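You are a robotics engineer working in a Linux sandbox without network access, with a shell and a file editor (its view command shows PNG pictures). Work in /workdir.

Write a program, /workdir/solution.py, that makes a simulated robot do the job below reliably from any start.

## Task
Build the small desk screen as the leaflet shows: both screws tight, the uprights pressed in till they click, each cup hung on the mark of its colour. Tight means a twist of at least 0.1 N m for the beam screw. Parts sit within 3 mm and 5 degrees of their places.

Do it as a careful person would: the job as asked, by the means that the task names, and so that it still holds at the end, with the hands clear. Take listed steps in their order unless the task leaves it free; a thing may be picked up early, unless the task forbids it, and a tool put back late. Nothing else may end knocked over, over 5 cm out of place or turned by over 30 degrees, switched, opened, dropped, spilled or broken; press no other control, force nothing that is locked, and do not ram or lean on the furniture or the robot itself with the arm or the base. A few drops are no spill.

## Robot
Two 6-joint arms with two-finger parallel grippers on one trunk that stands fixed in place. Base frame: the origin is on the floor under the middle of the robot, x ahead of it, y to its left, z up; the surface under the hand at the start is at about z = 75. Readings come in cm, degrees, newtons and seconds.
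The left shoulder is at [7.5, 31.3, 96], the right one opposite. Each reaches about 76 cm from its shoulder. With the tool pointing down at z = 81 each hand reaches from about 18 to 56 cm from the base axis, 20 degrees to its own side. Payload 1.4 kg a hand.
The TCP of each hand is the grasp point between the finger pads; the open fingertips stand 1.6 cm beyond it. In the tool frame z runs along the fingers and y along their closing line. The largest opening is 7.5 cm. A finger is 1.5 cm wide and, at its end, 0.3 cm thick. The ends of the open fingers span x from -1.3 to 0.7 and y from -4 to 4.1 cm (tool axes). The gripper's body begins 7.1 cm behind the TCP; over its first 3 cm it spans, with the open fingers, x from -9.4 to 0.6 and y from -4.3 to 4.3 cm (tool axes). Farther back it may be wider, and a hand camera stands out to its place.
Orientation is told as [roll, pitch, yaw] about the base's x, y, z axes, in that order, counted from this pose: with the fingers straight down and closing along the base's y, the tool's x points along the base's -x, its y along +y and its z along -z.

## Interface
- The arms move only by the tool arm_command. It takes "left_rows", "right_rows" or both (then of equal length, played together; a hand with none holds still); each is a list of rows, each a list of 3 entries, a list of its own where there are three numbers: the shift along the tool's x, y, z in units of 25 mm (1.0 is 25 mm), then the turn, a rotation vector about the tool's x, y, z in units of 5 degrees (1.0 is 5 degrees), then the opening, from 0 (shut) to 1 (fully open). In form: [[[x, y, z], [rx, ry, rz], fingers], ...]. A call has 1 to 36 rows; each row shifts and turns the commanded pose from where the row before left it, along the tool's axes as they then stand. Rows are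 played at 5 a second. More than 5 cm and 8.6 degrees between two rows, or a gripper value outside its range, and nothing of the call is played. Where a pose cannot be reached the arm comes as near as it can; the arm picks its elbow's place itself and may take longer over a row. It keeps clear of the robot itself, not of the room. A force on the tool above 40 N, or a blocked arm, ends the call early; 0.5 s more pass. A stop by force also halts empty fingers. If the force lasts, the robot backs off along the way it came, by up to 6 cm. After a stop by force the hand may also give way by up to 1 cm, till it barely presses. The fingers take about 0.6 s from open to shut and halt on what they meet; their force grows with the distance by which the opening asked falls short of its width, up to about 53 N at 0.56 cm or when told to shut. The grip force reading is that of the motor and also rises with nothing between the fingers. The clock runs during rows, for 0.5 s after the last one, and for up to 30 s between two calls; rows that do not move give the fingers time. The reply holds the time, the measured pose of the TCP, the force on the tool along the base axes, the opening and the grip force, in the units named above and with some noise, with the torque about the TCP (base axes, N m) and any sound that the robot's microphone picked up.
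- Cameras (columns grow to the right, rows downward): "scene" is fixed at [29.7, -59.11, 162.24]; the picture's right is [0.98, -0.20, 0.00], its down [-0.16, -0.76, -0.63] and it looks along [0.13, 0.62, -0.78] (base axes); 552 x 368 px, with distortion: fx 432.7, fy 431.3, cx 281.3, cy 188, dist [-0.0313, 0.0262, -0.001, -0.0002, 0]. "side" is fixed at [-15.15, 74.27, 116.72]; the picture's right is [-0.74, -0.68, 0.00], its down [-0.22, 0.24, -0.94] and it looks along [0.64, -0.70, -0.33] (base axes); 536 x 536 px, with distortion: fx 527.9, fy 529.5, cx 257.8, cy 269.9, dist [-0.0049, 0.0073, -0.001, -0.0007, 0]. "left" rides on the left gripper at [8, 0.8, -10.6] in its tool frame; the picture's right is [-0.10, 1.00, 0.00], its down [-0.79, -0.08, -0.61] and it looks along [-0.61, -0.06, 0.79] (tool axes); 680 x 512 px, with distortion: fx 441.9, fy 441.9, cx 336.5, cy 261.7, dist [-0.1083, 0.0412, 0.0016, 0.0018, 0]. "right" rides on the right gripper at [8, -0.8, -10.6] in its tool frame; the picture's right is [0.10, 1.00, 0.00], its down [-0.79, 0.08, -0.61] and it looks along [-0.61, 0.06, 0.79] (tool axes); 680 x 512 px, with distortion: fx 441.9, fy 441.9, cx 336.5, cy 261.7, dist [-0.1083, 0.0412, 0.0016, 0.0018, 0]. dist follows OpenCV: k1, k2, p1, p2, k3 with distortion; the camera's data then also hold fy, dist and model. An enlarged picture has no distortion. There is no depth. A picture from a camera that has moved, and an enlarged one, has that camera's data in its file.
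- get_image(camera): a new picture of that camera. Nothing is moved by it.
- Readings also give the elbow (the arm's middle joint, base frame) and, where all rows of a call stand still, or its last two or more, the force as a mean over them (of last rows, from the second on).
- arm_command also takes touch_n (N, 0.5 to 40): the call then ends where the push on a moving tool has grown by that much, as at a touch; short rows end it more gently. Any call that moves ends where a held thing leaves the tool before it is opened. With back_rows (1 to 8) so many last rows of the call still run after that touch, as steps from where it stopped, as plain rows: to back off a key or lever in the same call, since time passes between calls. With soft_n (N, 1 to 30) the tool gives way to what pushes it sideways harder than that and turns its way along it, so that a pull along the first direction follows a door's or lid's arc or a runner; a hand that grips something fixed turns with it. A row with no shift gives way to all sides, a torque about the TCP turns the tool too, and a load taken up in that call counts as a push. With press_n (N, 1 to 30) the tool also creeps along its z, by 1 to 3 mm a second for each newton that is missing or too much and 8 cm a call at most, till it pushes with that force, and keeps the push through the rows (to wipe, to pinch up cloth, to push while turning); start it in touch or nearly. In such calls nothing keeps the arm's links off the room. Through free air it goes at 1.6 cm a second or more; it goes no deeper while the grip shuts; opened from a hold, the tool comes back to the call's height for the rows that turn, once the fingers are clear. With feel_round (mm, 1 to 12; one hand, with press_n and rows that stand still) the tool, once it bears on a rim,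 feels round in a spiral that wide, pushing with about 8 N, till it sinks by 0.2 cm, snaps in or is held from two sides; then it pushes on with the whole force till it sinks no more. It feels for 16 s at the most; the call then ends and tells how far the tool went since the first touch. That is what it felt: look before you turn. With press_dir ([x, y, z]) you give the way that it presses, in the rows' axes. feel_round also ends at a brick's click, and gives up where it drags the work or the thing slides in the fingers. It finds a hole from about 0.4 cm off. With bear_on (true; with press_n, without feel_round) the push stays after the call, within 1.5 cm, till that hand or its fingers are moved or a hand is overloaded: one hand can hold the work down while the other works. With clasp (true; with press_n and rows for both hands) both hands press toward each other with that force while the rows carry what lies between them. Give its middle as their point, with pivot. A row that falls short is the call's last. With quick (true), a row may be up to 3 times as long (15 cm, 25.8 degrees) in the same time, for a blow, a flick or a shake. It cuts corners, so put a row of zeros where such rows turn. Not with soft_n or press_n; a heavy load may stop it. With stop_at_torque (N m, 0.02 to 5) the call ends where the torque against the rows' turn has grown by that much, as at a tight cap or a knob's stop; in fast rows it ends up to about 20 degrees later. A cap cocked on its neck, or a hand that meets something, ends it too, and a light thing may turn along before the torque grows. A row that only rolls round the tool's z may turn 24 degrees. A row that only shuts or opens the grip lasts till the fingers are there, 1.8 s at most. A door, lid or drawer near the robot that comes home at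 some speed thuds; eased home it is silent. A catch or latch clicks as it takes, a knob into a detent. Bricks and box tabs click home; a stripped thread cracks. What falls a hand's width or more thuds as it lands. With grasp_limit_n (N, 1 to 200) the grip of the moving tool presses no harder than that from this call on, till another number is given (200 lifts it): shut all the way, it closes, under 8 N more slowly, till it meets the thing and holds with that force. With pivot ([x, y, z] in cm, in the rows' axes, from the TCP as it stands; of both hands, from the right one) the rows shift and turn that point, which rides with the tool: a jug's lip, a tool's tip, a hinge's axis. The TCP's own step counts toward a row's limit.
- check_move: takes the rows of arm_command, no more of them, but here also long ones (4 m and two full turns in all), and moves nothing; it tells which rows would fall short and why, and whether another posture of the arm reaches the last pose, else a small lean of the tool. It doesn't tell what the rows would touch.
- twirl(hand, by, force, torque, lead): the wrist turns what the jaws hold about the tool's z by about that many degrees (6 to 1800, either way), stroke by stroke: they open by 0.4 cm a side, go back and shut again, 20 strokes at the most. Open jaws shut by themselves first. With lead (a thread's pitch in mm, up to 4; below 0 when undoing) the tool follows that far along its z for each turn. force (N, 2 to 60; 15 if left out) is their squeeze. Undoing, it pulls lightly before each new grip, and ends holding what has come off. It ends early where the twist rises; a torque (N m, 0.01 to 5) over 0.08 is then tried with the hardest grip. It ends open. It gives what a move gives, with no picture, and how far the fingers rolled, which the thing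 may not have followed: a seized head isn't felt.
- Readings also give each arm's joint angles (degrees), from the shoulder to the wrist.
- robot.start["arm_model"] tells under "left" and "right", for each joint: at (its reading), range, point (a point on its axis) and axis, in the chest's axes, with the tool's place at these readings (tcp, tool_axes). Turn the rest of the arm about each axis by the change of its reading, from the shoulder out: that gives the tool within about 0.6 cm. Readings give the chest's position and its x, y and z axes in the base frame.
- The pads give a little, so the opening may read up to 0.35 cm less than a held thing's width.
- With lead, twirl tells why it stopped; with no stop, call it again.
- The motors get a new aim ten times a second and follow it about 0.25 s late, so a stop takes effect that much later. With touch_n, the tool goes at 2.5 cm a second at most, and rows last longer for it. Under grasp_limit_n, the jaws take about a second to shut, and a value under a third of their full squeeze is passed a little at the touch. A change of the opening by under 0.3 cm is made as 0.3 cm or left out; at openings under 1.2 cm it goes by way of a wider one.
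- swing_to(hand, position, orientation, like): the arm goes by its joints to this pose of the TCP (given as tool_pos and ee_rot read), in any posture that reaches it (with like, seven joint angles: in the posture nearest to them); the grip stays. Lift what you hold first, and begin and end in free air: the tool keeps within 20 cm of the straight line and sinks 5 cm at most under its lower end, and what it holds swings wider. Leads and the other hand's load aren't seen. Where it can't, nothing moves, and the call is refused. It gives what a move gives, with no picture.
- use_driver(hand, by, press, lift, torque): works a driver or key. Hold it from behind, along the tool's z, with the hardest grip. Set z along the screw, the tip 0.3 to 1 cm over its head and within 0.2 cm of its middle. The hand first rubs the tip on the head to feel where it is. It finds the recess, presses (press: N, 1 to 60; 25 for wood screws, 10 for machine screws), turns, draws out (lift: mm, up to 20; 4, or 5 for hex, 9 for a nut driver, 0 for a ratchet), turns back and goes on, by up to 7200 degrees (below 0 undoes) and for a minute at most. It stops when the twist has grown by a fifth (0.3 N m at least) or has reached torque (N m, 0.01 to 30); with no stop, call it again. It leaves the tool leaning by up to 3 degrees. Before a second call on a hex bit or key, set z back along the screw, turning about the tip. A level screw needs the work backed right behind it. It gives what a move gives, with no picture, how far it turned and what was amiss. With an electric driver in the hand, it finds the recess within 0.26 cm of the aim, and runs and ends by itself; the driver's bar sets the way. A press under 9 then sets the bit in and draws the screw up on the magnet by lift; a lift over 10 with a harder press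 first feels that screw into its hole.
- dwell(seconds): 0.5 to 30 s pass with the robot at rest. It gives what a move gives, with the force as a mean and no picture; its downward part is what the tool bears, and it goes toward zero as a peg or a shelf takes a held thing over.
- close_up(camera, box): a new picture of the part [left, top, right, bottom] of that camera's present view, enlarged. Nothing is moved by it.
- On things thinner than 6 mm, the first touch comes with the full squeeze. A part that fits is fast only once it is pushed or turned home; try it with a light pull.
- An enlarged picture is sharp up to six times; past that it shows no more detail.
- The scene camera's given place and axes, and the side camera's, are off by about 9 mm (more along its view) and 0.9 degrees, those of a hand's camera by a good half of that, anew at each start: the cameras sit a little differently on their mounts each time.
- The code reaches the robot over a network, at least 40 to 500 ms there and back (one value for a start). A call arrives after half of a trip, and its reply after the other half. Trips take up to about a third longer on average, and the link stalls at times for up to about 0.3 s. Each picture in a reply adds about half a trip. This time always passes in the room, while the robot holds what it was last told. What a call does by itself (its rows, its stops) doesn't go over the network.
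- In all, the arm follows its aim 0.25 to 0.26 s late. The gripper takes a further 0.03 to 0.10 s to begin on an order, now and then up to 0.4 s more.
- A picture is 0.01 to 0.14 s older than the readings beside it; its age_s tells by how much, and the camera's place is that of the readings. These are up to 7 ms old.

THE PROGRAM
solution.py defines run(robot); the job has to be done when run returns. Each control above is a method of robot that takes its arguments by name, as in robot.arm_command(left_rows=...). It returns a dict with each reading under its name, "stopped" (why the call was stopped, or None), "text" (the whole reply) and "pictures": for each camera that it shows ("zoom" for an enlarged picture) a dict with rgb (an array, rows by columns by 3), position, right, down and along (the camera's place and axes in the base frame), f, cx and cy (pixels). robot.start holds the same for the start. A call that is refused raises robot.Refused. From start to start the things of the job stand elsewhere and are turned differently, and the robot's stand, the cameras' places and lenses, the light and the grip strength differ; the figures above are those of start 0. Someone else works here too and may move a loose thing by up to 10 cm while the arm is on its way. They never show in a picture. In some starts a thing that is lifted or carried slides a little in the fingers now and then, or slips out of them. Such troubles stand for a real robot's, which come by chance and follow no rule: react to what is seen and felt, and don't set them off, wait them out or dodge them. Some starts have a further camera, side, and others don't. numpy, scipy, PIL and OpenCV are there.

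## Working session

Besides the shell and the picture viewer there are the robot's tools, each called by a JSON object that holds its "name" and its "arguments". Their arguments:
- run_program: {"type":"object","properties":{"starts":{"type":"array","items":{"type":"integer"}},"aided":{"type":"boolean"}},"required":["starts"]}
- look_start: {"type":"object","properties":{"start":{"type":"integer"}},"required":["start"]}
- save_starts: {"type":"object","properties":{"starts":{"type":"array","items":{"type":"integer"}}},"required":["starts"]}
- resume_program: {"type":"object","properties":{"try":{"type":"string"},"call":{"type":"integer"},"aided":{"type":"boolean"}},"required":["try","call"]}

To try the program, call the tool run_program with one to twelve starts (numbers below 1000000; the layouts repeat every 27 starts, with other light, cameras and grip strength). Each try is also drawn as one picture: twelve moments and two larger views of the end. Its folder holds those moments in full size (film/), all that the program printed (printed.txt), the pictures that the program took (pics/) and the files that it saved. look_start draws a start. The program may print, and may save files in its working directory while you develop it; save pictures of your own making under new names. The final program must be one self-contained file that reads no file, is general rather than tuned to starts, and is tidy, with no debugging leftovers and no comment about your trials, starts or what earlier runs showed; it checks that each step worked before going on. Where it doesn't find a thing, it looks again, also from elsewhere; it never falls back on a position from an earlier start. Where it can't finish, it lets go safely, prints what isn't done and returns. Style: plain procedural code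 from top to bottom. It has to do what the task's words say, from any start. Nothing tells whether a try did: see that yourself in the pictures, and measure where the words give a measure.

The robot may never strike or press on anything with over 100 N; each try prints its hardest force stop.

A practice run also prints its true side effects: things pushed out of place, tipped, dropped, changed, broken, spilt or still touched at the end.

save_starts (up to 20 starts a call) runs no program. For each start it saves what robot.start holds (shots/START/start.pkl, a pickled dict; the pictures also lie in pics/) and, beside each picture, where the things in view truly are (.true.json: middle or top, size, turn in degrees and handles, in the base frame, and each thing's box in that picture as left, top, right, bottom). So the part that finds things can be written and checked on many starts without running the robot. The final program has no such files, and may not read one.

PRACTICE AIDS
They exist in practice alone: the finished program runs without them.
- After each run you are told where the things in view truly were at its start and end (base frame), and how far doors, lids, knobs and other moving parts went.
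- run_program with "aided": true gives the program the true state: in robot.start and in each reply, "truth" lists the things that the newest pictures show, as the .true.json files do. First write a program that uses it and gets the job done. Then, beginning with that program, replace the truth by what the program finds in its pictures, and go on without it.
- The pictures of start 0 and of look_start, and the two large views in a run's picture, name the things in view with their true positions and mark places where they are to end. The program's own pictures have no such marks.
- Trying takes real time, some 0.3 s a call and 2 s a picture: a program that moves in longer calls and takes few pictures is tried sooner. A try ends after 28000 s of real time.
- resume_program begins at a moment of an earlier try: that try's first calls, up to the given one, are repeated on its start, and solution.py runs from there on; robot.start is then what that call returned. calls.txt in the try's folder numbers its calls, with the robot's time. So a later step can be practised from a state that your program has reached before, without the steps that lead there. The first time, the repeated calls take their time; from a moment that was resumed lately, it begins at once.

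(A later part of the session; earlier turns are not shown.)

```bash
cd /workdir/dev; cat see.py kin.py belief.py
```

```text
from shapes import *
# ---------------------------------------------------------------- fitting an outline to pictures

DIRECTIONS = 12


def make_view(picture):
    """A picture with its lens, and for each edge direction the distance to the nearest such edge."""
    rgb = picture["rgb"].astype(np.float32)
    level = np.log(cv2.GaussianBlur(rgb, (0, 0), 1.2) + 0.25 * rgb.mean() + 2)
    gx = cv2.Sobel(level, cv2.CV_32F, 1, 0, scale=1 / 8)
    gy = cv2.Sobel(level, cv2.CV_32F, 0, 1, scale=1 / 8)
    channel = (gx * gx + gy * gy).argmax(2)[..., None]
    gx, gy = np.take_along_axis(gx, channel, 2)[..., 0], np.take_along_axis(gy, channel, 2)[..., 0]
    floor = max(0.006, 2.2 * np.percentile(np.hypot(gx, gy)[::3, ::3], 35))
    edges = cv2.Canny((gx * 2e4).astype(np.int16), (gy * 2e4).astype(np.int16), floor * 2e4, floor * 4e4, L2gradient=True) > 0
    angle = np.arctan2(gy, gx) * DIRECTIONS / np.pi
    reach = [cv2.distanceTransform((~(edges & (abs(wrap(angle - k, DIRECTIONS)) < 1.1))).astype(np.uint8), cv2.DIST_L2, 3)
             for k in range(DIRECTIONS)]
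    return {"smooth": cv2.GaussianBlur(rgb, (0, 0), 0.8), "reach": np.minimum(reach, 250).astype(np.uint8),
            "floor": floor, "dark": 0.25 * rgb.mean() + 2, "f": np.array([picture["f"], picture.get("fy", picture["f"])]),
            "centre": np.array([picture["cx"], picture["cy"]]), "dist": np.array(picture.get("dist", np.zeros(5))),
            "size": np.array(rgb.shape[1::-1])}


def project(view, points):
    """Pixels of points given in the camera's axes."""
    k1, k2, p1, p2, _ = view["dist"]
    depth = np.maximum(points[..., 2], 0.5)
    x, y = np.clip(points[..., 0] / depth, -3, 3), np.clip(points[..., 1] / depth, -3, 3)
    rr = x * x + y * y
    bend = 1 + k1 * rr + k2 * rr * rr
    return np.stack([x * bend + 2 * p1 * x * y + p2 * (rr + 2 * x * x),
                     y * bend + p1 * (rr + 2 * y * y) + 2 * p2 * x * y], -1) * view["f"] + view["centre"]


def hidden(points, solids):
    """Which points a solid hides from the camera; solids are (pose, low corner, high corner, cuts)."""
    covered, length = np.zeros(len(points), bool), np.linalg.norm(points, axis=1)
    for T, low, high, cuts in solids:
        middle, size = apply(T, (low + high) / 2), np.linalg.norm(high - low) / 2
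        along = np.clip(points @ middle / length, 0, length)
        near = np.flatnonzero((middle @ middle - along * (2 * points @ middle / length - along) < size ** 2) & ~covered)
        if len(near):
            planes = np.vstack([np.c_[np.eye(3), 0.02 - high], np.c_[-np.eye(3), low + 0.02], cuts]) @ inverse(T)
            rate = points[near] @ planes[:, :3].T + 1e-12
            meet = -planes[:, 3] / rate
            enter, leave = np.where(rate < 0, meet, 0).max(1), np.where(rate > 0, meet, 1).min(1)
            covered[near] = (np.minimum(leave, 1) - np.maximum(enter, 0)) * length[near] > 0.15
    return covered


def in_picture(view, points, border=4):
    at = project(view, points)
    return (points[..., 2] > 3) & (at > border).all(-1) & (at < view["size"] - 1 - border).all(-1)


def visible_edges(view, outline, T, solids, spacing=4.0, border=4):
    """Edge points of an outline at pose T (in the camera's axes) that the picture should show."""
    rows = outline["edges"]
    eye = inverse(T)[:3, 3]
    sight = eye - rows[:, :3]
    distance = np.linalg.norm(sight, axis=1)
    sight /= distance[:, None]
    across = np.cross(rows[:, 3:6], sight)
    pixels = STEP * view["f"][0] * np.linalg.norm(across, axis=1) / distance
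    stride = np.minimum(2 ** np.ceil(np.log2(np.maximum(spacing / (pixels + 1e-6), 1))), 32)
    first, second = (rows[:, 6:9] * sight).sum(1), (rows[:, 9:12] * sight).sum(1)
    round_side = ~rows[:, 6:9].any(1)
    keep = (rows[:, 14] % stride == 0) & (round_side | (np.maximum(first, second) > 0.04))
    corner = unit(rows[:, 6:9] + rows[:, 9:12])
    rim = round_side | (np.minimum(first, second) < 0)
    out = unit(across) * np.where((across * corner).sum(1) < 0, -1, 1)[:, None]
    local = (rows[:, :3] + rows[:, 12:13] * np.where(rim[:, None], out, corner))[keep]
    rows, rim = rows[keep], rim[keep]
    points = apply(T, local)
    keep = in_picture(view, points, border)
    keep[keep] = ~hidden(points[keep], [(T,) + s for s in outline["solids"]] + solids)
    weight = rows[:, 13] * np.where(rim | (rows[:, 12] < 0.05), 1.0, 0.3)
    return {"local": local[keep], "tangent": rows[keep, 3:6], "weight": weight[keep]}


def edge_pixels(view, edges, T):
    """Where the edge points fall, their normals there, and how the pixels follow a small motion of T."""
    local, R = edges["local"], T[:3, :3]
    points = apply(T, local)
    at = project(view, points)
    along = unit(project(view, points + 0.01 * edges["tangent"] @ R.T) - at)
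    moves = np.concatenate([np.broadcast_to(np.eye(3), (len(local), 3, 3)),
                            np.radians(np.cross(np.eye(3), local[:, None, :]))], 1) @ R.T
    slope = (project(view, points[:, None, :] + 0.001 * moves) - at[:, None, :]) / 0.001
    return at, np.c_[-along[:, 1], along[:, 0]], slope, points[:, 2]


def edge_misses(view, at, normal):
    """Distance from each pixel to the nearest edge of the picture that runs the same way."""
    direction = np.round(np.arctan2(normal[..., 1], normal[..., 0]) * DIRECTIONS / np.pi).astype(int) % DIRECTIONS
    u, v = np.moveaxis(np.clip(at + 0.5, 0, view["size"] - 1).astype(int), -1, 0)
    return view["reach"][direction, v, u].astype(np.float32)


def search_pose(view, outline, T, cover, solids, rng):
    """Try many poses round T, spread as its covariance says, and narrow in on the best."""
    root = np.linalg.cholesky(cover + 1e-9 * np.eye(6))
    edges = visible_edges(view, outline, T, solids, 5.0)
    if len(edges["local"]) < 8:
        return T
    pick = rng.permutation(len(edges["local"]))[:300]
    edges = {key: value[pick] for key, value in edges.items()}
    at, normal, slope, _ = edge_pixels(view, edges, T)
    slope = np.einsum("ij,nik->jnk", root, slope).astype(np.float32)
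    weight = edges["weight"] / edges["weight"].sum()
    spread = np.sqrt((slope ** 2).sum(2).mean(1).sum())
    if spread < 1.0:
        return T
    tries, heat = rng.normal(size=(3000, 6)) * 1.2, 1.0
    for width in np.geomspace(max(spread / 4, 2.0), 1.3, 7):
        moved = at + np.tensordot(tries.astype(np.float32), slope, 1)
        score = (1 / (1 + (edge_misses(view, moved, normal) / width) ** 2)) @ weight - 0.004 * (tries ** 2).sum(1)
        order = np.argsort(-score)
        best, heat = tries[order[:60]], heat * 0.65
        parents = best[(rng.random(900) ** 2 * 60).astype(int)]
        sizes = np.linalg.svd(slope.reshape(6, -1) / np.sqrt(len(at)), full_matrices=False)
        steps = np.minimum(0.6, width / (sizes[1] + 1e-6)) * rng.normal(size=(900, 6)) * rng.uniform(0.2, 1, (900, 1))
        tries = np.vstack([best, parents + steps @ sizes[0].T])
    return T @ nudge(root @ best[0])


def find_edges(view, at, normal, reach):
    """For each point, the offset along its normal of the likeliest edge, and whether there is one."""
    offsets = np.arange(-2 * reach - 3, 2 * reach + 3.1) / 2
    along = np.c_[normal[:, 1], -normal[:, 0]]
    strip = at[:, None, :] + offsets[None, :, None] * normal[:, None, :]
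    profile = sum(cv2.remap(view["smooth"], (strip + k * along[:, None, :]).astype(np.float32), None, cv2.INTER_CUBIC,
                            borderMode=cv2.BORDER_REPLICATE) for k in (-1.5, 0, 1.5)) / 3
    slope = np.linalg.norm(profile[:, 4:] - profile[:, :-4], axis=2) / 2 / np.sqrt(3)
    contrast = slope / (profile[:, 2:-2].mean(2) + view["dark"]) / view["floor"]
    before, here, after = slope[:, :-2], slope[:, 1:-1], slope[:, 2:]
    peak = (here >= before) & (here > after) & (contrast[:, 1:-1] > 0.8)
    place = offsets[3:-3] + 0.25 * (before - after) / np.minimum(before - 2 * here + after, -1e-6)
    merit = peak * np.minimum(contrast[:, 1:-1], 6) ** 0.5 * np.exp(-0.5 * (offsets[3:-3] / (0.5 * reach)) ** 2)
    best, index = merit.argmax(1), np.arange(len(at))
    return place[index, best], peak[index, best], np.minimum(contrast[:, 1:-1][index, best] / 3, 1)


def refine_pose(views, outline, T, prior, cover, solids):
    """Pull the outline onto the edges of pictures taken from one place.

    Gives the pose, what the pictures say about it (a matrix and a vector of information),
    the share of the outline that was found, and the number of points looked for.
    """
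    belief = np.linalg.inv(cover + 1e-9 * np.eye(6))
    for stage, reach in enumerate((4, 4, 3, 2, 2)):
        if stage in (0, 2):
            shown = [(view, visible_edges(view, outline, T, solids)) for view in views]
        matrix, vector, found, sought, count = np.zeros((6, 6)), np.zeros(6), 0.0, 1e-9, 0
        for view, edges in shown:
            if len(edges["local"]) < 4:
                continue
            at, normal, slope, depth = edge_pixels(view, edges, T)
            scale = view["f"][0] / depth
            offset, there, sharp = find_edges(view, at, normal, int(reach * np.clip(np.median(scale) / 40, 1, 2)))
            rows = np.einsum("nik,nk->ni", slope, normal)
            error = np.hypot(0.35, 0.012 * scale)
            width = np.maximum(0.4 * reach, 2 * error)
            weight = edges["weight"] * there * sharp / (1 + (offset / width) ** 2) ** 2 / error ** 2
            weight *= np.minimum(0.25, 3.3 / scale)
            matrix += rows.T @ (rows * weight[:, None])
            vector += rows.T @ (offset * weight)
            found += edges["weight"] @ (there & (abs(offset) < np.maximum(1.2, 2.5 * error)))
            sought += edges["weight"].sum()
            count += len(at)
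        step = np.linalg.solve(matrix + belief, vector + belief @ gap(T, prior))
        T, vector = T @ nudge(step), vector - matrix @ step
    return T, matrix, vector, found / sought, count
from see import *
# ---------------------------------------------------------------- the arms' geometry

BASE = {"left": np.array([6.0, 30.0, 96.0]), "right": np.array([6.0, -30.0, 96.0])}
LINKS = np.array([[0, 0, 0], [2, 0, 0], [0, 0, 26.4], [24.5, 0, 6], [0, 0, -7.4], [0, 0, 0]])
AXES = [2, 1, 1, 1, 0, 2]
ZEROS = np.array([0, 0, 90, 90, 0, 0])
FLANGE = pose(DOWN, (-4.4, 0, -16.63))
LOWEST = np.array([-140, -80, 0, -88, -88, -118])
HIGHEST = np.array([140, 118, 160, 88, 88, 118])
MASSES = [(1, (0, 0, 13), 1.0), (2, (14, 0, 5), 0.9), (3, (0, 0, -5), 0.4), (4, (0, 0, 0), 0.3), (6, (-3, 0, -9), 0.8)]
GIVE = [0, 0.04, 0.08, 0.37, 0.71]
FINGER_EDGES = [(-1, [(0.666, 0.388, 1.322), (0.691, 0.803, -1.14), (0.705, 2.542, -5.354), (0.683, 2.561, -6.247)]),
                (-1, [(0.527, 0.073, 1.668), (-0.675, 0.028, 1.452), (-4.519, 0.225, -2.992)]),
                (1, [(0.654, 0.277, 1.41), (0.682, 0.712, -1.135), (0.669, 2.31, -4.931), (0.425, 2.485, -6.505)]),
                (1, [(0.344, -0.044, 1.906), (-1.248, -0.071, 0.695), (-4.667, 0.158, -3.113)]),
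                (1, [(0.747, -3.091, -6.349), (0.679, 2.467, -6.29)])]
FINGER_WAIST = [(0.7, 0, -1.14), (0.7, 0.78, -1.14), (-2.9, 0, -1.14), (-2.9, 0.4, -1.14)]
FINGER_TIP = [(0.68, 0, 1.65), (-0.75, 0, 1.65), (0.68, 0.33, 1.65), (-0.75, 0.3, 1.65)]
FINGER_ROOT = [(0.7, 0, -6.3), (0.7, 2.55, -5.2), (0.7, 2.55, -6.3), (-9.4, 0, -6.3), (-9.4, 0.5, -6.3), (-7.5, 0, -5.3)]
FINGER_PIECES = {side: [hull(np.array(FINGER_WAIST + end) * [1, side, 1], 0.1) for end in (FINGER_TIP, FINGER_ROOT)] for side in (-1, 1)}
FINGER_SPHERES = [(0.5, 1.47, 0.17), (-0.6, 1.47, 0.17), (0.45, 0.5, 0.26), (-0.5, 0.5, 0.24), (-1.35, 0.5, 0.22),
                  (0.35, -0.8, 0.37), (-1, -0.8, 0.33), (-2.3, -0.8, 0.3), (0.1, -2.4, 0.65), (-1.9, -2.4, 0.5),
                  (-3.6, -2.4, 0.4), (-0.2, -4.1, 1.0), (-3, -4.1, 0.8), (-5.3, -4.1, 0.6), (-0.5, -5.6, 1.3),
                  (-3.5, -5.6, 1.0), (-6.3, -5.6, 0.9), (-8.7, -5.8, 0.7)]
ARM_SPHERES = ([(6, x, y, -8.2, 1.9) for x in (-1.2, -4.4, -7.6) for y in (-2.8, 0, 2.8)]
               + [(6, -4.4, 0, -12, 3.5), (6, -4.4, 0, -16.6, 3.5), (6, 2, 0, -12, 1), (6, 5, 0, -12, 1.2), (6, 8.7, 0, -11.6, 2.4)]
               + [(3, 0, 0, 0, 4), (3, 0, 0, -4, 3.5), (3, 6.5, 0, -7.4, 4.2), (2, 0, 0, 0, 5)]
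               + [(2, x, 0, 6, 3) for x in (2, 6, 10, 14, 18, 21)] + [(1, 0, 0, z, 3.5) for z in (4, 10, 16, 21)])


def link_frames(hand, angles):
    """The frames of the six joints and of the tool, for any number of sets of joint angles."""
    angles = np.radians(np.asarray(angles, float) - ZEROS)
    T, frames = pose(p=BASE[hand]), []
    for j, axis in enumerate(AXES):
        step = np.zeros(angles.shape[:-1] + (4, 4)) + pose(p=LINKS[j])
        u, v, c, s = (axis + 1) % 3, (axis + 2) % 3, np.cos(angles[..., j]), np.sin(angles[..., j])
        step[..., u, u], step[..., u, v], step[..., v, u], step[..., v, v] = c, -s, s, c
        T = T @ step
        frames.append(T)
    return frames + [T @ FLANGE]


def joints_for(hand, T):
    """Joint angles that put the tool at T (any number of poses), and how far the arm is from stretched."""
    x, z = T[..., :3, 0], T[..., :3, 2]
    wrist = T[..., :3, 3] - 16.63 * z - 4.4 * x - BASE[hand]
    first = np.arctan2(wrist[..., 1], wrist[..., 0])
    out = np.stack([np.cos(first), np.sin(first), 0 * first], -1)
    side = np.cross(Z, out)
    pitch = np.arctan2(-(z * out).sum(-1), -z[..., 2])
    reach, rise = (wrist * out).sum(-1) - 2 + 7.4 * np.sin(pitch), wrist[..., 2] + 7.4 * np.cos(pitch)
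    upper, fore, span = 26.4, np.hypot(24.5, 6), np.hypot(reach, rise)
    bend = np.arccos(np.clip((span ** 2 - upper ** 2 - fore ** 2) / (2 * upper * fore), -1, 1))
    second = np.arctan2(reach, rise) - np.arctan2(fore * np.sin(bend), upper + fore * np.cos(bend))
    third = bend + np.arctan2(6, 24.5)
    fifth = np.arcsin(np.clip((z * side).sum(-1), -1, 1))
    axle = out * np.cos(pitch)[..., None] - Z * np.sin(pitch)[..., None]
    sixth = np.arctan2((np.cross(axle, x) * z).sum(-1), -(axle * x).sum(-1))
    angles = np.degrees(np.stack([first, second, third, pitch + np.pi - second - third, fifth, sixth], -1))
    return angles, upper + fore - span


def sag(hand, angles):
    """How far the links hang below what the motors read, by their own weight."""
    frames, droop = link_frames(hand, angles), np.zeros(np.shape(angles))
    for link, point, mass in MASSES:
        place = frames[link][..., :3, :] @ np.r_[point, 1]
        for j in range(1, min(link + 1, 5)):
            lever = np.cross(Z, place - frames[j][..., :3, 3])
            droop[..., j] += GIVE[j] * 0.0981 * mass * (lever * frames[j][..., :3, AXES[j]]).sum(-1)
    return droop


def camera_mount(hand):
    along = unit(np.array([-0.6093, -0.0598 * SIDE[hand], 0.7907]))
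    right = np.array([-0.0976 * SIDE[hand], 0.9952, 0])
    right = unit(right - along * (right @ along))
    return pose(np.c_[right, np.cross(along, right), along], (7.955, 0.782 * SIDE[hand], -10.63))


def finger_outline(hand, width):
    edges = []
    for side, corners in FINGER_EDGES:
        corners = (np.array(corners) + [0, width / 2, 0]) * [1, side * SIDE[hand], 1]
        edges += [line(a, b, X, X) for a, b in zip(corners, corners[1:])]
    return shape([], edges)


def body_solids(frames, width, with_camera):
    """The parts of an arm that may hide something from a camera."""
    tool = frames[6]
    solids = [(tool @ shift(y=side * width / 2),) + piece for side in (-1, 1) for piece in FINGER_PIECES[side]]
    solids += [(tool,) + box((-9.4, -6.4, -10.1), (0.85, 6.4, -6.15))]
    if with_camera:
        solids += [(tool,) + drum(-4.4, 0, 3.2, -20, -10), (tool,) + box((-2, -2.6, -13.5), (10.7, 2.6, -9.7)),
                   (frames[3],) + box((-3.5, -3.5, -11), (10, 3.5, 3.5)), (frames[2],) + box((-4, -3, 2), (24, 3, 9))]
    return solids


def body_spheres(frames, width):
    """Centres and radii of spheres that enclose an arm, the more loosely the farther from its fingertips."""
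    fingers = [(6, x, side * (width / 2 + r), z, r) for x, z, r in FINGER_SPHERES for side in (-1, 1)]
    table = np.array(fingers + ARM_SPHERES)
    centres = [frames[k][..., None, :3, :3] @ table[table[:, 0] == k, 1:4, None] + frames[k][..., None, :3, 3:] for k in (6, 3, 2, 1)]
    return np.concatenate(centres, -3)[..., 0], table[:, 4] + np.where(table[:, 0] == 6, np.clip(-table[:, 3] / 12, 0, 0.7), 0.8)
from parts import *
# ---------------------------------------------------------------- what the robot believes
# One Kalman filter holds the errors of both arms and the place of every thing. A place is told
# in the axes of the thing's carrier: the room (None), a hand, or another thing.

PLAY = np.array([0.16, 0.04, 0.03, 0.04, 0.11, 0.1])
SLACK = np.array([0.1, 0.05, 0.06, 0.09, 0.09, 0.09])
ARM_DOUBT = {"offset": [0.3, 0.5, 0.5, 1.8, 1.8, 2.2], "base": [0.9, 0.4, 0.2, 0.2, 0.45, 0.1],
             "mount": [0.36, 0.36, 0.48, 0.3, 0.3, 0.3], "slack": SLACK}
KEYS = [(hand, part) for hand in HANDS for part in ARM_DOUBT] + list(SHAPES)
SLOT = {key: slice(6 * i, 6 * i + 6) for i, key in enumerate(KEYS)}
COVER = np.zeros((6 * len(KEYS), 6 * len(KEYS)))
ARM, PLACE, CARRIER = {}, {}, {}
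RANDOM = np.random.default_rng(1)


def read_joints(reply, hand):
    """The joint angles of a reply, sharpened by its finer reading of the tool's pose."""
    roll, pitch, yaw = reply[hand + "_ee_rot"]
    tool = pose(turn(Z, yaw) @ turn(Y, pitch) @ turn(X, roll) @ DOWN, reply[hand + "_tool_pos"])
    q, side = reply[hand + "_joint angles"], SIDE[hand]
    angles = np.array([-side * q[0], q[1], q[3], q[4], side * (q[5] - 90), side * q[6]])
    frames = link_frames(hand, angles)
    rates, weight = joint_rates(frames, frames[6]), 1 / np.repeat([0.012, 0.05], 3) ** 2
    return angles + np.linalg.solve(rates.T @ (rates * weight[:, None]) + np.eye(6) / 0.04 ** 2, rates.T @ (weight * gap(frames[6], tool)))


def joint_rates(frames, T):
    """How frame T moves, in its own axes, for one degree of each joint."""
    return np.array([carry_over(inverse(T) @ frame)[:, 3 + axis] for frame, axis in zip(frames, AXES)]).T


def begin_belief(reply):
    COVER[:] = 0
    PLACE.clear()
    CARRIER.clear()
    for hand in HANDS:
        ARM[hand] = {"read": read_joints(reply, hand), "width": reply[hand + "_opening"], "play": np.zeros(6),
                     "offset": np.array([0, 0.3, -0.15, 0, 0, 0]), "slack": np.zeros(6),
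                     "base": nudge(np.array([0, 0, -0.17, 0, -1, 0])), "mount": camera_mount(hand)}
        for part, doubt in ARM_DOUBT.items():
            loosen((hand, part), doubt)


def arm_base(hand):
    return shift(*BASE[hand]) @ ARM[hand]["base"] @ shift(*-BASE[hand])


def arm_frames(hand, read=None):
    """Where the links and the tool truly are at these joint readings."""
    arm = ARM[hand]
    read = arm["read"] if read is None else read
    frames = link_frames(hand, read + arm["offset"] + arm["slack"] + arm["play"] + sag(hand, read))
    return [arm_base(hand) @ frame for frame in frames]


def reading_for(hand, T):
    """The joint readings at which the tool truly is at T, and the degrees of room that the joints have there."""
    arm = ARM[hand]
    angles, stretch = joints_for(hand, inverse(arm_base(hand)) @ T)
    angles = angles - arm["offset"] - arm["slack"] - arm["play"]
    read = angles - sag(hand, angles - sag(hand, angles))
    return read, np.minimum(np.minimum(read - LOWEST, HIGHEST - read).min(-1), 15 * stretch)


def arm_has_moved(hand, read):
    """Take a new reading; the links lag in their play, and what was learnt of this posture fades."""
    arm, slot = ARM[hand], SLOT[hand, "slack"]
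    change = read - arm["read"]
    arm["read"], arm["play"] = read, np.clip(arm["play"] - change, -PLAY, PLAY)
    kept = np.exp(-abs(change).max() / 10 - np.minimum(abs(change), 0.5) * 10 * PLAY)
    arm["slack"] = arm["slack"] * kept
    COVER[slot] *= kept[:, None]
    COVER[:, slot] *= kept
    loosen((hand, "slack"), SLACK * np.sqrt(1 - kept ** 2))


def where(key):
    """The pose of a thing or a hand in the room."""
    if key is None or key in HANDS:
        return arm_frames(key)[6] if key else np.eye(4)
    return where(CARRIER[key]) @ PLACE[key]


def camera_pose(hand):
    return where(hand) @ ARM[hand]["mount"]


def error_rates(key):
    """How a thing or a hand moves, in the room's axes, with each of the filter's errors."""
    rates = np.zeros((6, len(COVER)))
    if key in HANDS:
        rates[:, SLOT[key, "offset"]] = rates[:, SLOT[key, "slack"]] = joint_rates(arm_frames(key), np.eye(4))
        rates[:, SLOT[key, "base"]] = carry_over(shift(*BASE[key]) @ ARM[key]["base"])
    elif key:
        rates = error_rates(CARRIER[key])
        rates[:, SLOT[key]] = carry_over(where(key))
    return rates


def relative_rates(name, carrier):
    return carry_over(inverse(where(name))) @ (error_rates(name) - error_rates(carrier))


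def loosen(key, doubt):
    COVER[SLOT[key], SLOT[key]] += np.diag(np.square(doubt))


def loosen_flat(name, slide, twist):
    """The thing may have slid and turned on what it stands on."""
    spread = np.kron(np.eye(2), where(name)[:3, :3].T) * [slide, slide, 0.01, 0.02, 0.02, twist]
    COVER[SLOT[name], SLOT[name]] += spread @ spread.T


def forget(name):
    COVER[SLOT[name]] = COVER[:, SLOT[name]] = 0
    PLACE.pop(name, None)
    CARRIER.pop(name, None)


def believe(name, carrier, place, doubt):
    forget(name)
    PLACE[name], CARRIER[name] = place, carrier
    loosen(name, doubt)


def attach(name, carrier):
    """From now on the thing rides with another carrier."""
    rates = relative_rates(name, carrier)
    PLACE[name], CARRIER[name] = inverse(where(carrier)) @ where(name), carrier
    COVER[SLOT[name]] = rates @ COVER
    COVER[:, SLOT[name]] = COVER @ rates.T


def learn(rates, matrix, vector):
    """Take in a measurement, given as information about the motion that these rates describe."""
    spread = COVER @ rates.T
    gain = spread @ np.linalg.inv(np.eye(6) + matrix @ rates @ spread)
    change = gain @ vector
    COVER[:] -= gain @ matrix @ spread.T
    COVER[:] = (COVER + COVER.T) / 2
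    for name in PLACE:
        PLACE[name] = PLACE[name] @ nudge(change[SLOT[name]])
    for hand, arm in ARM.items():
        for part in ("offset", "slack"):
            arm[part] = arm[part] + change[SLOT[hand, part]]
        for part in ("base", "mount"):
            arm[part] = arm[part] @ nudge(change[SLOT[hand, part]])


def suppose(name, carrier, place, doubt):
    """Take in that a thing is near this place on a carrier, as its fit or its support demands."""
    matrix = np.diag(1 / np.square(doubt))
    learn(relative_rates(name, carrier), matrix, matrix @ gap(where(name), where(carrier) @ place))


def held_by(hand):
    return next((name for name in PLACE if CARRIER[name] == hand), None)
```

```bash
cd /workdir/dev; cat find.py move.py
```

```text
from belief import *
# ---------------------------------------------------------------- finding and following things in pictures
# A colour is told against the table's: log red over green, log blue over green, log brightness,
# then how far its hue and its brightness may stray.

COLOURS = {"grey": (-0.16, 0.20, 0.12, 0.07, 0.35), "white": (-0.15, 0.23, 0.58, 0.07, 0.3), "dark": (-0.17, 0.27, -0.55, 0.08, 0.6),
           "teal": (-0.69, 0.24, 0, 0.2, 0.7), "brown": (0.13, 0.08, -0.13, 0.06, 0.5), "beige": (-0.09, 0.11, 0.44, 0.06, 0.3),
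           "wood": (0.11, -0.11, 0.14, 0.07, 0.4), "blue": (-0.72, 0.77, 0.1, 0.3, 1), "yellow": (0.08, -1.1, 0.2, 0.5, 1),
           "red": (0.9, 0.14, 0.2, 0.35, 1), "slate": (-0.17, 0.25, -0.35, 0.09, 0.9)}
TABLE_TOP = np.array([[17, -55], [82, 68]])
FURNITURE = {"table": box((19, -90, 60), (100, 90, TABLE)), "shelf": box((-40, -70, 60), (14.5, 70, 90.5)),
             "trunk": box((-40, -15, 60), (9, 15, 150)), "leaflet": box((67, -40, TABLE), (95, 11, 108))}
GLIMPSES = {}
FIT_FLOOR = np.diag(np.repeat([0.008, 0.03], 3) ** 2)


def solids_in_view(hand, skip=None):
    """Everything that may hide something, in the axes of this hand's camera."""
    solids = [solid for other in HANDS for solid in body_solids(arm_frames(other), ARM[other]["width"], other != hand)]
    for name in PLACE:
        if name != skip:
            T = where(name)
            solids += [(T,) + solid for solid in SHAPES[name]["solids"]]
    to_camera = inverse(camera_pose(hand))
    return [(to_camera @ solid[0],) + solid[1:] for solid in solids]


def rays_through(view, pixels):
    lens = np.array([[view["f"][0], 0, view["centre"][0]], [0, view["f"][1], view["centre"][1]], [0, 0, 1]])
    flat = cv2.undistortPoints(np.asarray(pixels, float)[:, None, :], lens, view["dist"])[:, 0]
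    return np.c_[flat, np.ones(len(flat))]


def points_at_height(camera, rays, height):
    rays = rays @ camera[:3, :3].T
    return camera[:3, 3] + rays * ((height - camera[2, 3]) / np.minimum(rays[:, 2], -0.05))[:, None]


def on_table(points):
    return ((points[..., :2] > TABLE_TOP[0]) & (points[..., :2] < TABLE_TOP[1])).all(-1)


def bare_pixels(hand, view):
    """A mask, at a quarter of the size, of where no known thing stands before the table, and one of the table itself."""
    rows, columns = np.mgrid[2:view["size"][1]:4, 2:view["size"][0]:4]
    camera = camera_pose(hand)
    points = points_at_height(camera, rays_through(view, np.c_[columns.ravel(), rows.ravel()]), TABLE)
    furniture = [(inverse(camera),) + FURNITURE[key] for key in ("shelf", "leaflet")]
    bare = ~hidden(apply(inverse(camera), points), solids_in_view(hand) + furniture)
    return bare.reshape(rows.shape), (bare & on_table(points)).reshape(rows.shape)


def colour_shades(hand, view):
    """The picture's colours against the table's, at a quarter of the size."""
    level = np.log(cv2.blur(view["smooth"], (3, 3))[2::4, 2::4] + 3)
    shades = np.dstack([level[..., 0] - level[..., 1], level[..., 2] - level[..., 1], level.max(2)])
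    table = bare_pixels(hand, view)[1]
    return shades - np.median(shades[table] if table.sum() > 200 else shades.reshape(-1, 3), axis=0)


def colour_match(shades, colour):
    red, blue, bright, hue_room, bright_room = COLOURS[colour]
    miss = (((shades - (red, blue, bright)) / (hue_room, hue_room, bright_room)) ** 2).sum(-1)
    return 1 / (1 + (miss / 2) ** 2)


def quarter_lookup(image, at):
    u, v = np.moveaxis(np.clip(at / 4, 0, np.array(image.shape[1::-1]) - 1).astype(int), -1, 0)
    return image[v, u]


def pose_scores(view, bare, matches, outline, rows, poses, width):
    """How well edges and colours bear out each of many poses, given in the camera's axes."""
    R, p = poses[:, :3, :3].transpose(0, 2, 1), poses[:, None, :3, 3]
    sight = unit(-p @ poses[:, :3, :3] - rows[:, :3])
    round_side = ~rows[:, 6:9].any(1)
    facing = round_side | (np.maximum((sight * rows[:, 6:9]).sum(-1), (sight * rows[:, 9:12]).sum(-1)) > 0.04)
    out = np.where(round_side[:, None], unit(np.cross(rows[:, 3:6], sight)), unit(rows[:, 6:9] + rows[:, 9:12]))
    points, tangent = (rows[:, :3] + rows[:, 12:13] * out) @ R + p, rows[:, 3:6] @ R
    at = project(view, points)
    along = tangent[..., :2] * points[..., 2:] - points[..., :2] * tangent[..., 2:]
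    near = 1 / (1 + (edge_misses(view, at, along[..., ::-1] * [-1, 1]) / width) ** 2)
    shown = ((at > 0) & (at < view["size"])).all(-1) & quarter_lookup(bare, at)
    weight = facing * abs(rows[:, 13])
    edge_score = (np.where(shown, near, 0.35) * weight).sum(1) / weight.sum(1)
    colour_score = 0
    for colour, spots, share in outline["patches"]:
        at = project(view, spots @ R + p)
        shown = ((at > 0) & (at < view["size"])).all(-1) & quarter_lookup(bare, at)
        colour_score += share * np.where(shown, quarter_lookup(matches[colour], at), 0.3).mean(1)
    return edge_score * colour_score / sum(share for _, _, share in outline["patches"])


def likely_places(hand, view, shades, bare, name, rest):
    """The best few places for a thing that lies as the pose rest says, but anywhere and turned any way."""
    outline, camera = SHAPES[name], camera_pose(hand)
    matches = {colour: colour_match(shades, colour) * bare for colour, _, _ in outline["patches"]}
    colour, spots, _ = outline["patches"][0]
    pixels = np.argwhere(matches[colour] > 0.5)[:, ::-1] * 4 + 2
    if len(pixels) < 6:
        return []
    spots = apply(rest, spots[RANDOM.integers(len(spots), size=3000)])
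    hits = points_at_height(camera, rays_through(view, pixels[RANDOM.integers(len(pixels), size=3000)]), spots[:, 2])
    yaws = RANDOM.uniform(-180, 180, 3000)
    guesses = np.c_[(hits - (flat_poses(np.c_[0 * hits[:, :2], yaws])[:, :3, :3] @ spots[..., None])[..., 0])[:, :2], yaws]
    guesses = guesses[on_table(guesses)]
    if len(guesses) < 30:
        return []
    rows = outline["edges"][RANDOM.permutation(len(outline["edges"]))[:110]]
    length = np.ptp(apply(rest, rows[:, :3])[:, :2], axis=0).max()
    scores = pose_scores(view, bare, matches, outline, rows[:50], inverse(camera) @ flat_poses(guesses) @ rest, 10)
    guesses = guesses[np.argsort(-scores)[:24]]
    for stride, width in ((2, 8), (1.5, 6), (1, 5), (0.6, 4), (0.4, 3), (0.2, 3)):
        steps = RANDOM.normal(size=(24, 30, 3)) * RANDOM.uniform(0.1, 1, (24, 30, 3)) * stride * [max(1, length / 12), 1, 120 / length]
        steps[:, 0] = 0
        steps[..., :2] = steps[..., :2] @ flat_poses(guesses)[:, :2, :2].transpose(0, 2, 1)
        tries = guesses[:, None, :] + steps
        scores = pose_scores(view, bare, matches, outline, rows, inverse(camera) @ flat_poses(tries.reshape(-1, 3)) @ rest, width)
        scores = scores.reshape(24, 30)
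        guesses, scores = tries[np.arange(24), scores.argmax(1)], scores.max(1)
    best = []
    for k in np.argsort(-scores):
        distinct = all(np.hypot(*(guesses[k] - other)[:2]) > 1.5 or abs(wrap(guesses[k][2] - other[2], outline["period"] or 1)) > 20 for other in best)
        if scores[k] > max(0.2, 0.7 * scores.max()) and distinct:
            best.append(guesses[k])
    trace("   likely", name, scores.max(), best[:3])  #dbg
    return [flat_poses(guess) @ rest for guess in best[:3]]


def camera_rates(hand, name):
    rates = error_rates(hand)
    rates[:, SLOT[hand, "mount"]] = carry_over(camera_pose(hand))
    return carry_over(inverse(where(name))) @ (error_rates(name) - rates)


def fit_outline(views, outline, expected, rates, solids, cover=None):
    """Fit an outline to the pictures near where the filter expects it, without changing the filter."""
    cover = rates @ COVER @ rates.T + FIT_FLOOR if cover is None else cover
    T = search_pose(views[0], outline, expected, cover, solids, RANDOM)
    T, matrix, vector, share, count = refine_pose(views, outline, T, expected, cover, solids)
    soften = np.linalg.inv(np.eye(6) + matrix @ FIT_FLOOR)
    move = gap(expected, T)
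    return {"rates": rates, "matrix": soften @ matrix, "vector": soften @ (vector + matrix @ move), "pose": T,
            "share": share, "count": count, "surprise": move @ np.linalg.solve(cover, move)}


def fit_thing(hand, views, name, cover=None):
    expected = inverse(camera_pose(hand)) @ where(name)
    return fit_outline(views, SHAPES[name], expected, camera_rates(hand, name), solids_in_view(hand, name), cover)


def colour_fit(hand, view, shades, name, T):
    """For a thing at T (in the camera's axes): how well its worst patch has its colour, and whether all are in plain sight."""
    solids, matches, plain = solids_in_view(hand, name), [], True
    for colour, spots, _ in SHAPES[name]["patches"]:
        points = apply(T, spots)
        shown = in_picture(view, points, 8) & ~hidden(points, solids)
        plain &= shown.mean() > 0.7 and unit(points.mean(0)) @ camera_pose(hand)[2, :3] < -0.5
        if shown.mean() > 0.3:
            matches.append(colour_match(quarter_lookup(shades, project(view, points[shown])), colour).mean())
    return min(matches, default=1.0), plain


def follow(hand, views, name, least=0.5):
    """Correct the filter by what the pictures show of a thing; tells the share of its outline that was there."""
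    fit = fit_thing(hand, views, name)
    good = fit["count"] >= 12 and fit["share"] >= least and fit["surprise"] < 40
    trace("   follow", hand, name, fit["count"], fit["share"], fit["surprise"], gap(inverse(camera_pose(hand)) @ where(name), fit["pose"]), "" if good else "REJECT") if fit["count"] else 0  #dbg
    if good:
        learn(fit["rates"], fit["matrix"], fit["vector"])
    return fit["share"] if good else 0.0


def follow_fingers(hand, view):
    """The fingers in a hand's own picture tell how its camera sits on the mount."""
    expected, rates = inverse(ARM[hand]["mount"]), np.zeros((6, len(COVER)))
    rates[:, SLOT[hand, "mount"]] = -carry_over(ARM[hand]["mount"])
    fit = fit_outline([view], finger_outline(hand, ARM[hand]["width"]), expected, rates, [])
    trace("   fingers", hand, fit["count"], fit["share"], fit["surprise"], gap(camera_mount(hand), inverse(fit["pose"])))  #dbg
    if fit["share"] > 0.5:
        soften = np.linalg.inv(np.eye(6) + 25 * fit["matrix"] @ FIT_FLOOR)
        learn(rates, soften @ fit["matrix"], soften @ fit["vector"])


def discover(hand, view, shades, name, rests):
    """Search a picture for a thing whose place is not known, and believe in it if outline and colours fit.

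    A thing that fits but is not all in plain sight is only noted among the glimpses.
    """
    bare, best = bare_pixels(hand, view)[0], (0.55, None, None, False)
    for place in [place for rest in rests for place in likely_places(hand, view, shades, bare, name, rest)]:
        believe(name, None, place, np.zeros(6))
        loosen_flat(name, 2.5, 5)
        rates, sight = camera_rates(hand, name), unit((inverse(place) @ camera_pose(hand))[:3, 3])
        across = np.zeros((6, 6))
        across[:3, :3] = (np.eye(3) - np.outer(sight, sight)) / 0.7 ** 2
        fit = fit_thing(hand, [view], name, np.linalg.inv(np.linalg.inv(rates @ COVER @ rates.T + FIT_FLOOR) + across))
        colour, plain = colour_fit(hand, view, shades, name, fit["pose"])
        merit = fit["share"] * min(1, 0.5 + colour) * (fit["surprise"] < 25) * (fit["count"] > 20)
        trace("   discover", name, place[:2, 3], yaw_of(place), fit["count"], "share", fit["share"], "colour", colour, plain, fit["surprise"], "merit", merit)  #dbg
        best = max(best, (merit, place, fit, plain), key=lambda entry: entry[0])
        forget(name)
    merit, place, fit, plain = best
    if plain and merit > 0.7:
        believe(name, None, place, np.zeros(6))
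        loosen_flat(name, 2.5, 5)
        learn(fit["rates"], fit["matrix"], fit["vector"])
    elif fit:
        GLIMPSES.setdefault(name, []).append((merit * fit["count"] ** 0.3, place))
from find import *
# ---------------------------------------------------------------- driving the soft joints
# A joint moves only once its aim leads it by more than its friction. Long moves carry that lead
# along; the last millimetres are made by short pulses, after which the aim returns to rest.

FRICTION = np.array([0.4, 1.1, 0.9, 0.7, 0.6, 0.6])
REST_LEAD = np.array([0, -0.15, -0.15, 0, 0, 0])
STIFFNESS = 100 * np.radians([80, 80, 80, 16, 16, 16])
PULSE_GAIN = np.array([0.15, 0.2, 0.42, 0.36, 0.38, 0.3])
OPEN = 7.5
WEIGHT = {}


def begin_driving(robot):
    for hand in HANDS:
        ARM[hand].update(grip=OPEN, threshold=np.array([1.6 * FRICTION] * 2))
        take_aim(robot, hand)


def take_readings(reply, hands):
    for hand in hands:
        arm_has_moved(hand, read_joints(reply, hand))
        ARM[hand]["width"] = reply[hand + "_opening"]
    return reply


def force_lead(hand, read, force, point):
    """The lead of the aim that makes a point of the tool (in the tool's axes) push with this force."""
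    frames = link_frames(hand, read)
    return force @ joint_rates(frames, shift(*apply(frames[6], point)))[:3] * np.degrees(1) / STIFFNESS


def rest_aim(hand, read):
    """The aim under which the arm, with its load, stays at these readings."""
    name = held_by(hand)
    load = force_lead(hand, read, WEIGHT.get(name.split()[-1], 0) * Z, PLACE[name][:3, 3]) if name else 0
    return read + REST_LEAD + load


def take_aim(robot, hand):
    """In free air, set the aim anew after a call that has left it unknown."""
    aim = np.clip(rest_aim(hand, ARM[hand]["read"]), LOWEST + 1, HIGHEST - 1)
    T = link_frames(hand, aim)[6]
    R = T[:3, :3] @ DOWN
    angles = np.degrees([np.arctan2(R[2, 1], R[2, 2]), -np.arcsin(R[2, 0]), np.arctan2(R[1, 0], R[0, 0])])
    take_readings(robot.swing_to(hand=hand, position=T[:3, 3].tolist(), orientation=angles.tolist()), [hand])
    ARM[hand]["aim"] = aim


def play(robot, hand, aims, **options):
    """Send the arm through a list of aims, one row each, or more where a row would be too long."""
    arm, rows, ends = ARM[hand], [], []
    for aim in np.clip(aims, LOWEST - 1, HIGHEST + 1):
        last = ends[-1] if ends else arm["aim"]
        step = gap(link_frames(hand, last)[6], link_frames(hand, aim)[6])
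        pieces = 1 + int(max(np.linalg.norm(step[:3]) / 4.5, np.linalg.norm(step[3:]) / 8))
        frames = link_frames(hand, np.linspace(last, aim, pieces + 1))[6]
        for before, after, end in zip(frames, frames[1:], np.linspace(last, aim, pieces + 1)[1:]):
            step = gap(before, after)
            rows.append([(step[:3] / 2.5).tolist(), (step[3:] / 5).tolist(), arm["grip"] / OPEN])
            ends.append(end)
    for first in range(0, len(rows), 36):
        reply = take_readings(robot.arm_command(**{hand + "_rows": rows[first:first + 36]}, **options), [hand])
        arm["aim"] = ends[first:first + 36][-1]
        if reply["stopped"]:
            trace("STOPPED", hand, reply["stopped"])  #dbg
            arm["aim"] = rest_aim(hand, arm["read"])
            break
    arm["lost"] = arm.get("lost") or bool(reply["stopped"])
    return reply


def set_grip(robot, hand, width, **options):
    ARM[hand]["grip"] = float(np.clip(width, 0, OPEN))
    return play(robot, hand, [ARM[hand]["aim"]] * 2, **options)


def track(robot, hand, reads, push=0 * Z):
    """Move through a list of joint readings, a row each, pushing with a force on the way."""
    arm, reads = ARM[hand], np.array(reads)
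    ahead = np.gradient(np.vstack([arm["read"], reads]), axis=0)[1:] if len(reads) > 1 else reads - arm["read"]
    heading = np.clip(ahead * len(reads) / 0.25, -1, 1)
    aims = [rest_aim(hand, read) + FRICTION * sign + force_lead(hand, read, push, 0 * Z) for read, sign in zip(reads, heading)]
    first = aims[0] - reads[0] + arm["read"]
    for read in reads[:-1]:
        arm_has_moved(hand, read)
    reply = play(robot, hand, [first] + aims + [aims[-1], aims[-1] if push.any() else rest_aim(hand, reads[-1])])
    trace("  track", hand, len(reads), "miss", arm["read"] - reads[-1])  #dbg
    return reply


def relax(robot, hand):
    return play(robot, hand, np.linspace(ARM[hand]["aim"], rest_aim(hand, ARM[hand]["read"]), 4)[1:])


def straight_way(hand, start, goal, count):
    move = gap(start, goal)
    return reading_for(hand, np.array([start @ nudge(move * part) for part in np.linspace(0, 1, count + 1)[1:]]))


def glide(robot, hand, goal, stride=0.8, push=0 * Z):
    """Move the tool along a straight line, by about stride cm a row."""
    move = gap(where(hand), goal)
    count = 2 + int(max(np.linalg.norm(move[:3]), np.linalg.norm(move[3:]) / 3) / stride)
    return track(robot, hand, straight_way(hand, where(hand), goal, count)[0], push)


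def pulse(robot, hand, wanted):
    """Tap the joints on by small angles, and learn from the outcome how hard each has to be tapped."""
    arm = ARM[hand]
    before, sign = arm["read"], np.sign(wanted) * (abs(wanted) > 0.012)
    size = np.minimum(abs(wanted + arm["play"] + sign * PLAY), 0.45)
    slot = (sign > 0).astype(int), np.arange(6)
    rest = rest_aim(hand, before)
    play(robot, hand, [rest + sign * (arm["threshold"][slot] + size / PULSE_GAIN), rest + 0.5 * sign * size])
    short = np.clip(size - sign * (arm["read"] - before), -0.15, 0.1) * abs(sign)
    arm["threshold"][slot] = np.clip(arm["threshold"][slot] + 0.5 * short / PULSE_GAIN, 0.8 * FRICTION, 2.6 * FRICTION)
    trace("    pulse", hand, sign * size, "got", arm["read"] - before, "thr", arm["threshold"][slot] / FRICTION)  #dbg


def settle(robot, hand, goal, tip, room, tries=8):
    """Pulse until the frame tip, which rides on the tool, is at goal; room is the miss allowed along and about its axes."""
    for attempt in range(tries + 1):
        frames = arm_frames(hand)
        miss = gap(frames[6] @ tip, goal) / room
        trace("   settle", hand, miss * room)  #dbg
        if np.linalg.norm(miss) < 1.2 or attempt == tries:
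            return np.linalg.norm(miss) < 2
        rates = joint_rates(frames, frames[6] @ tip) / np.array(room)[:, None]
        pulse(robot, hand, np.linalg.solve(rates.T @ rates + np.diag([30, 4, 4, 1, 1, 1]), rates.T @ miss))
```

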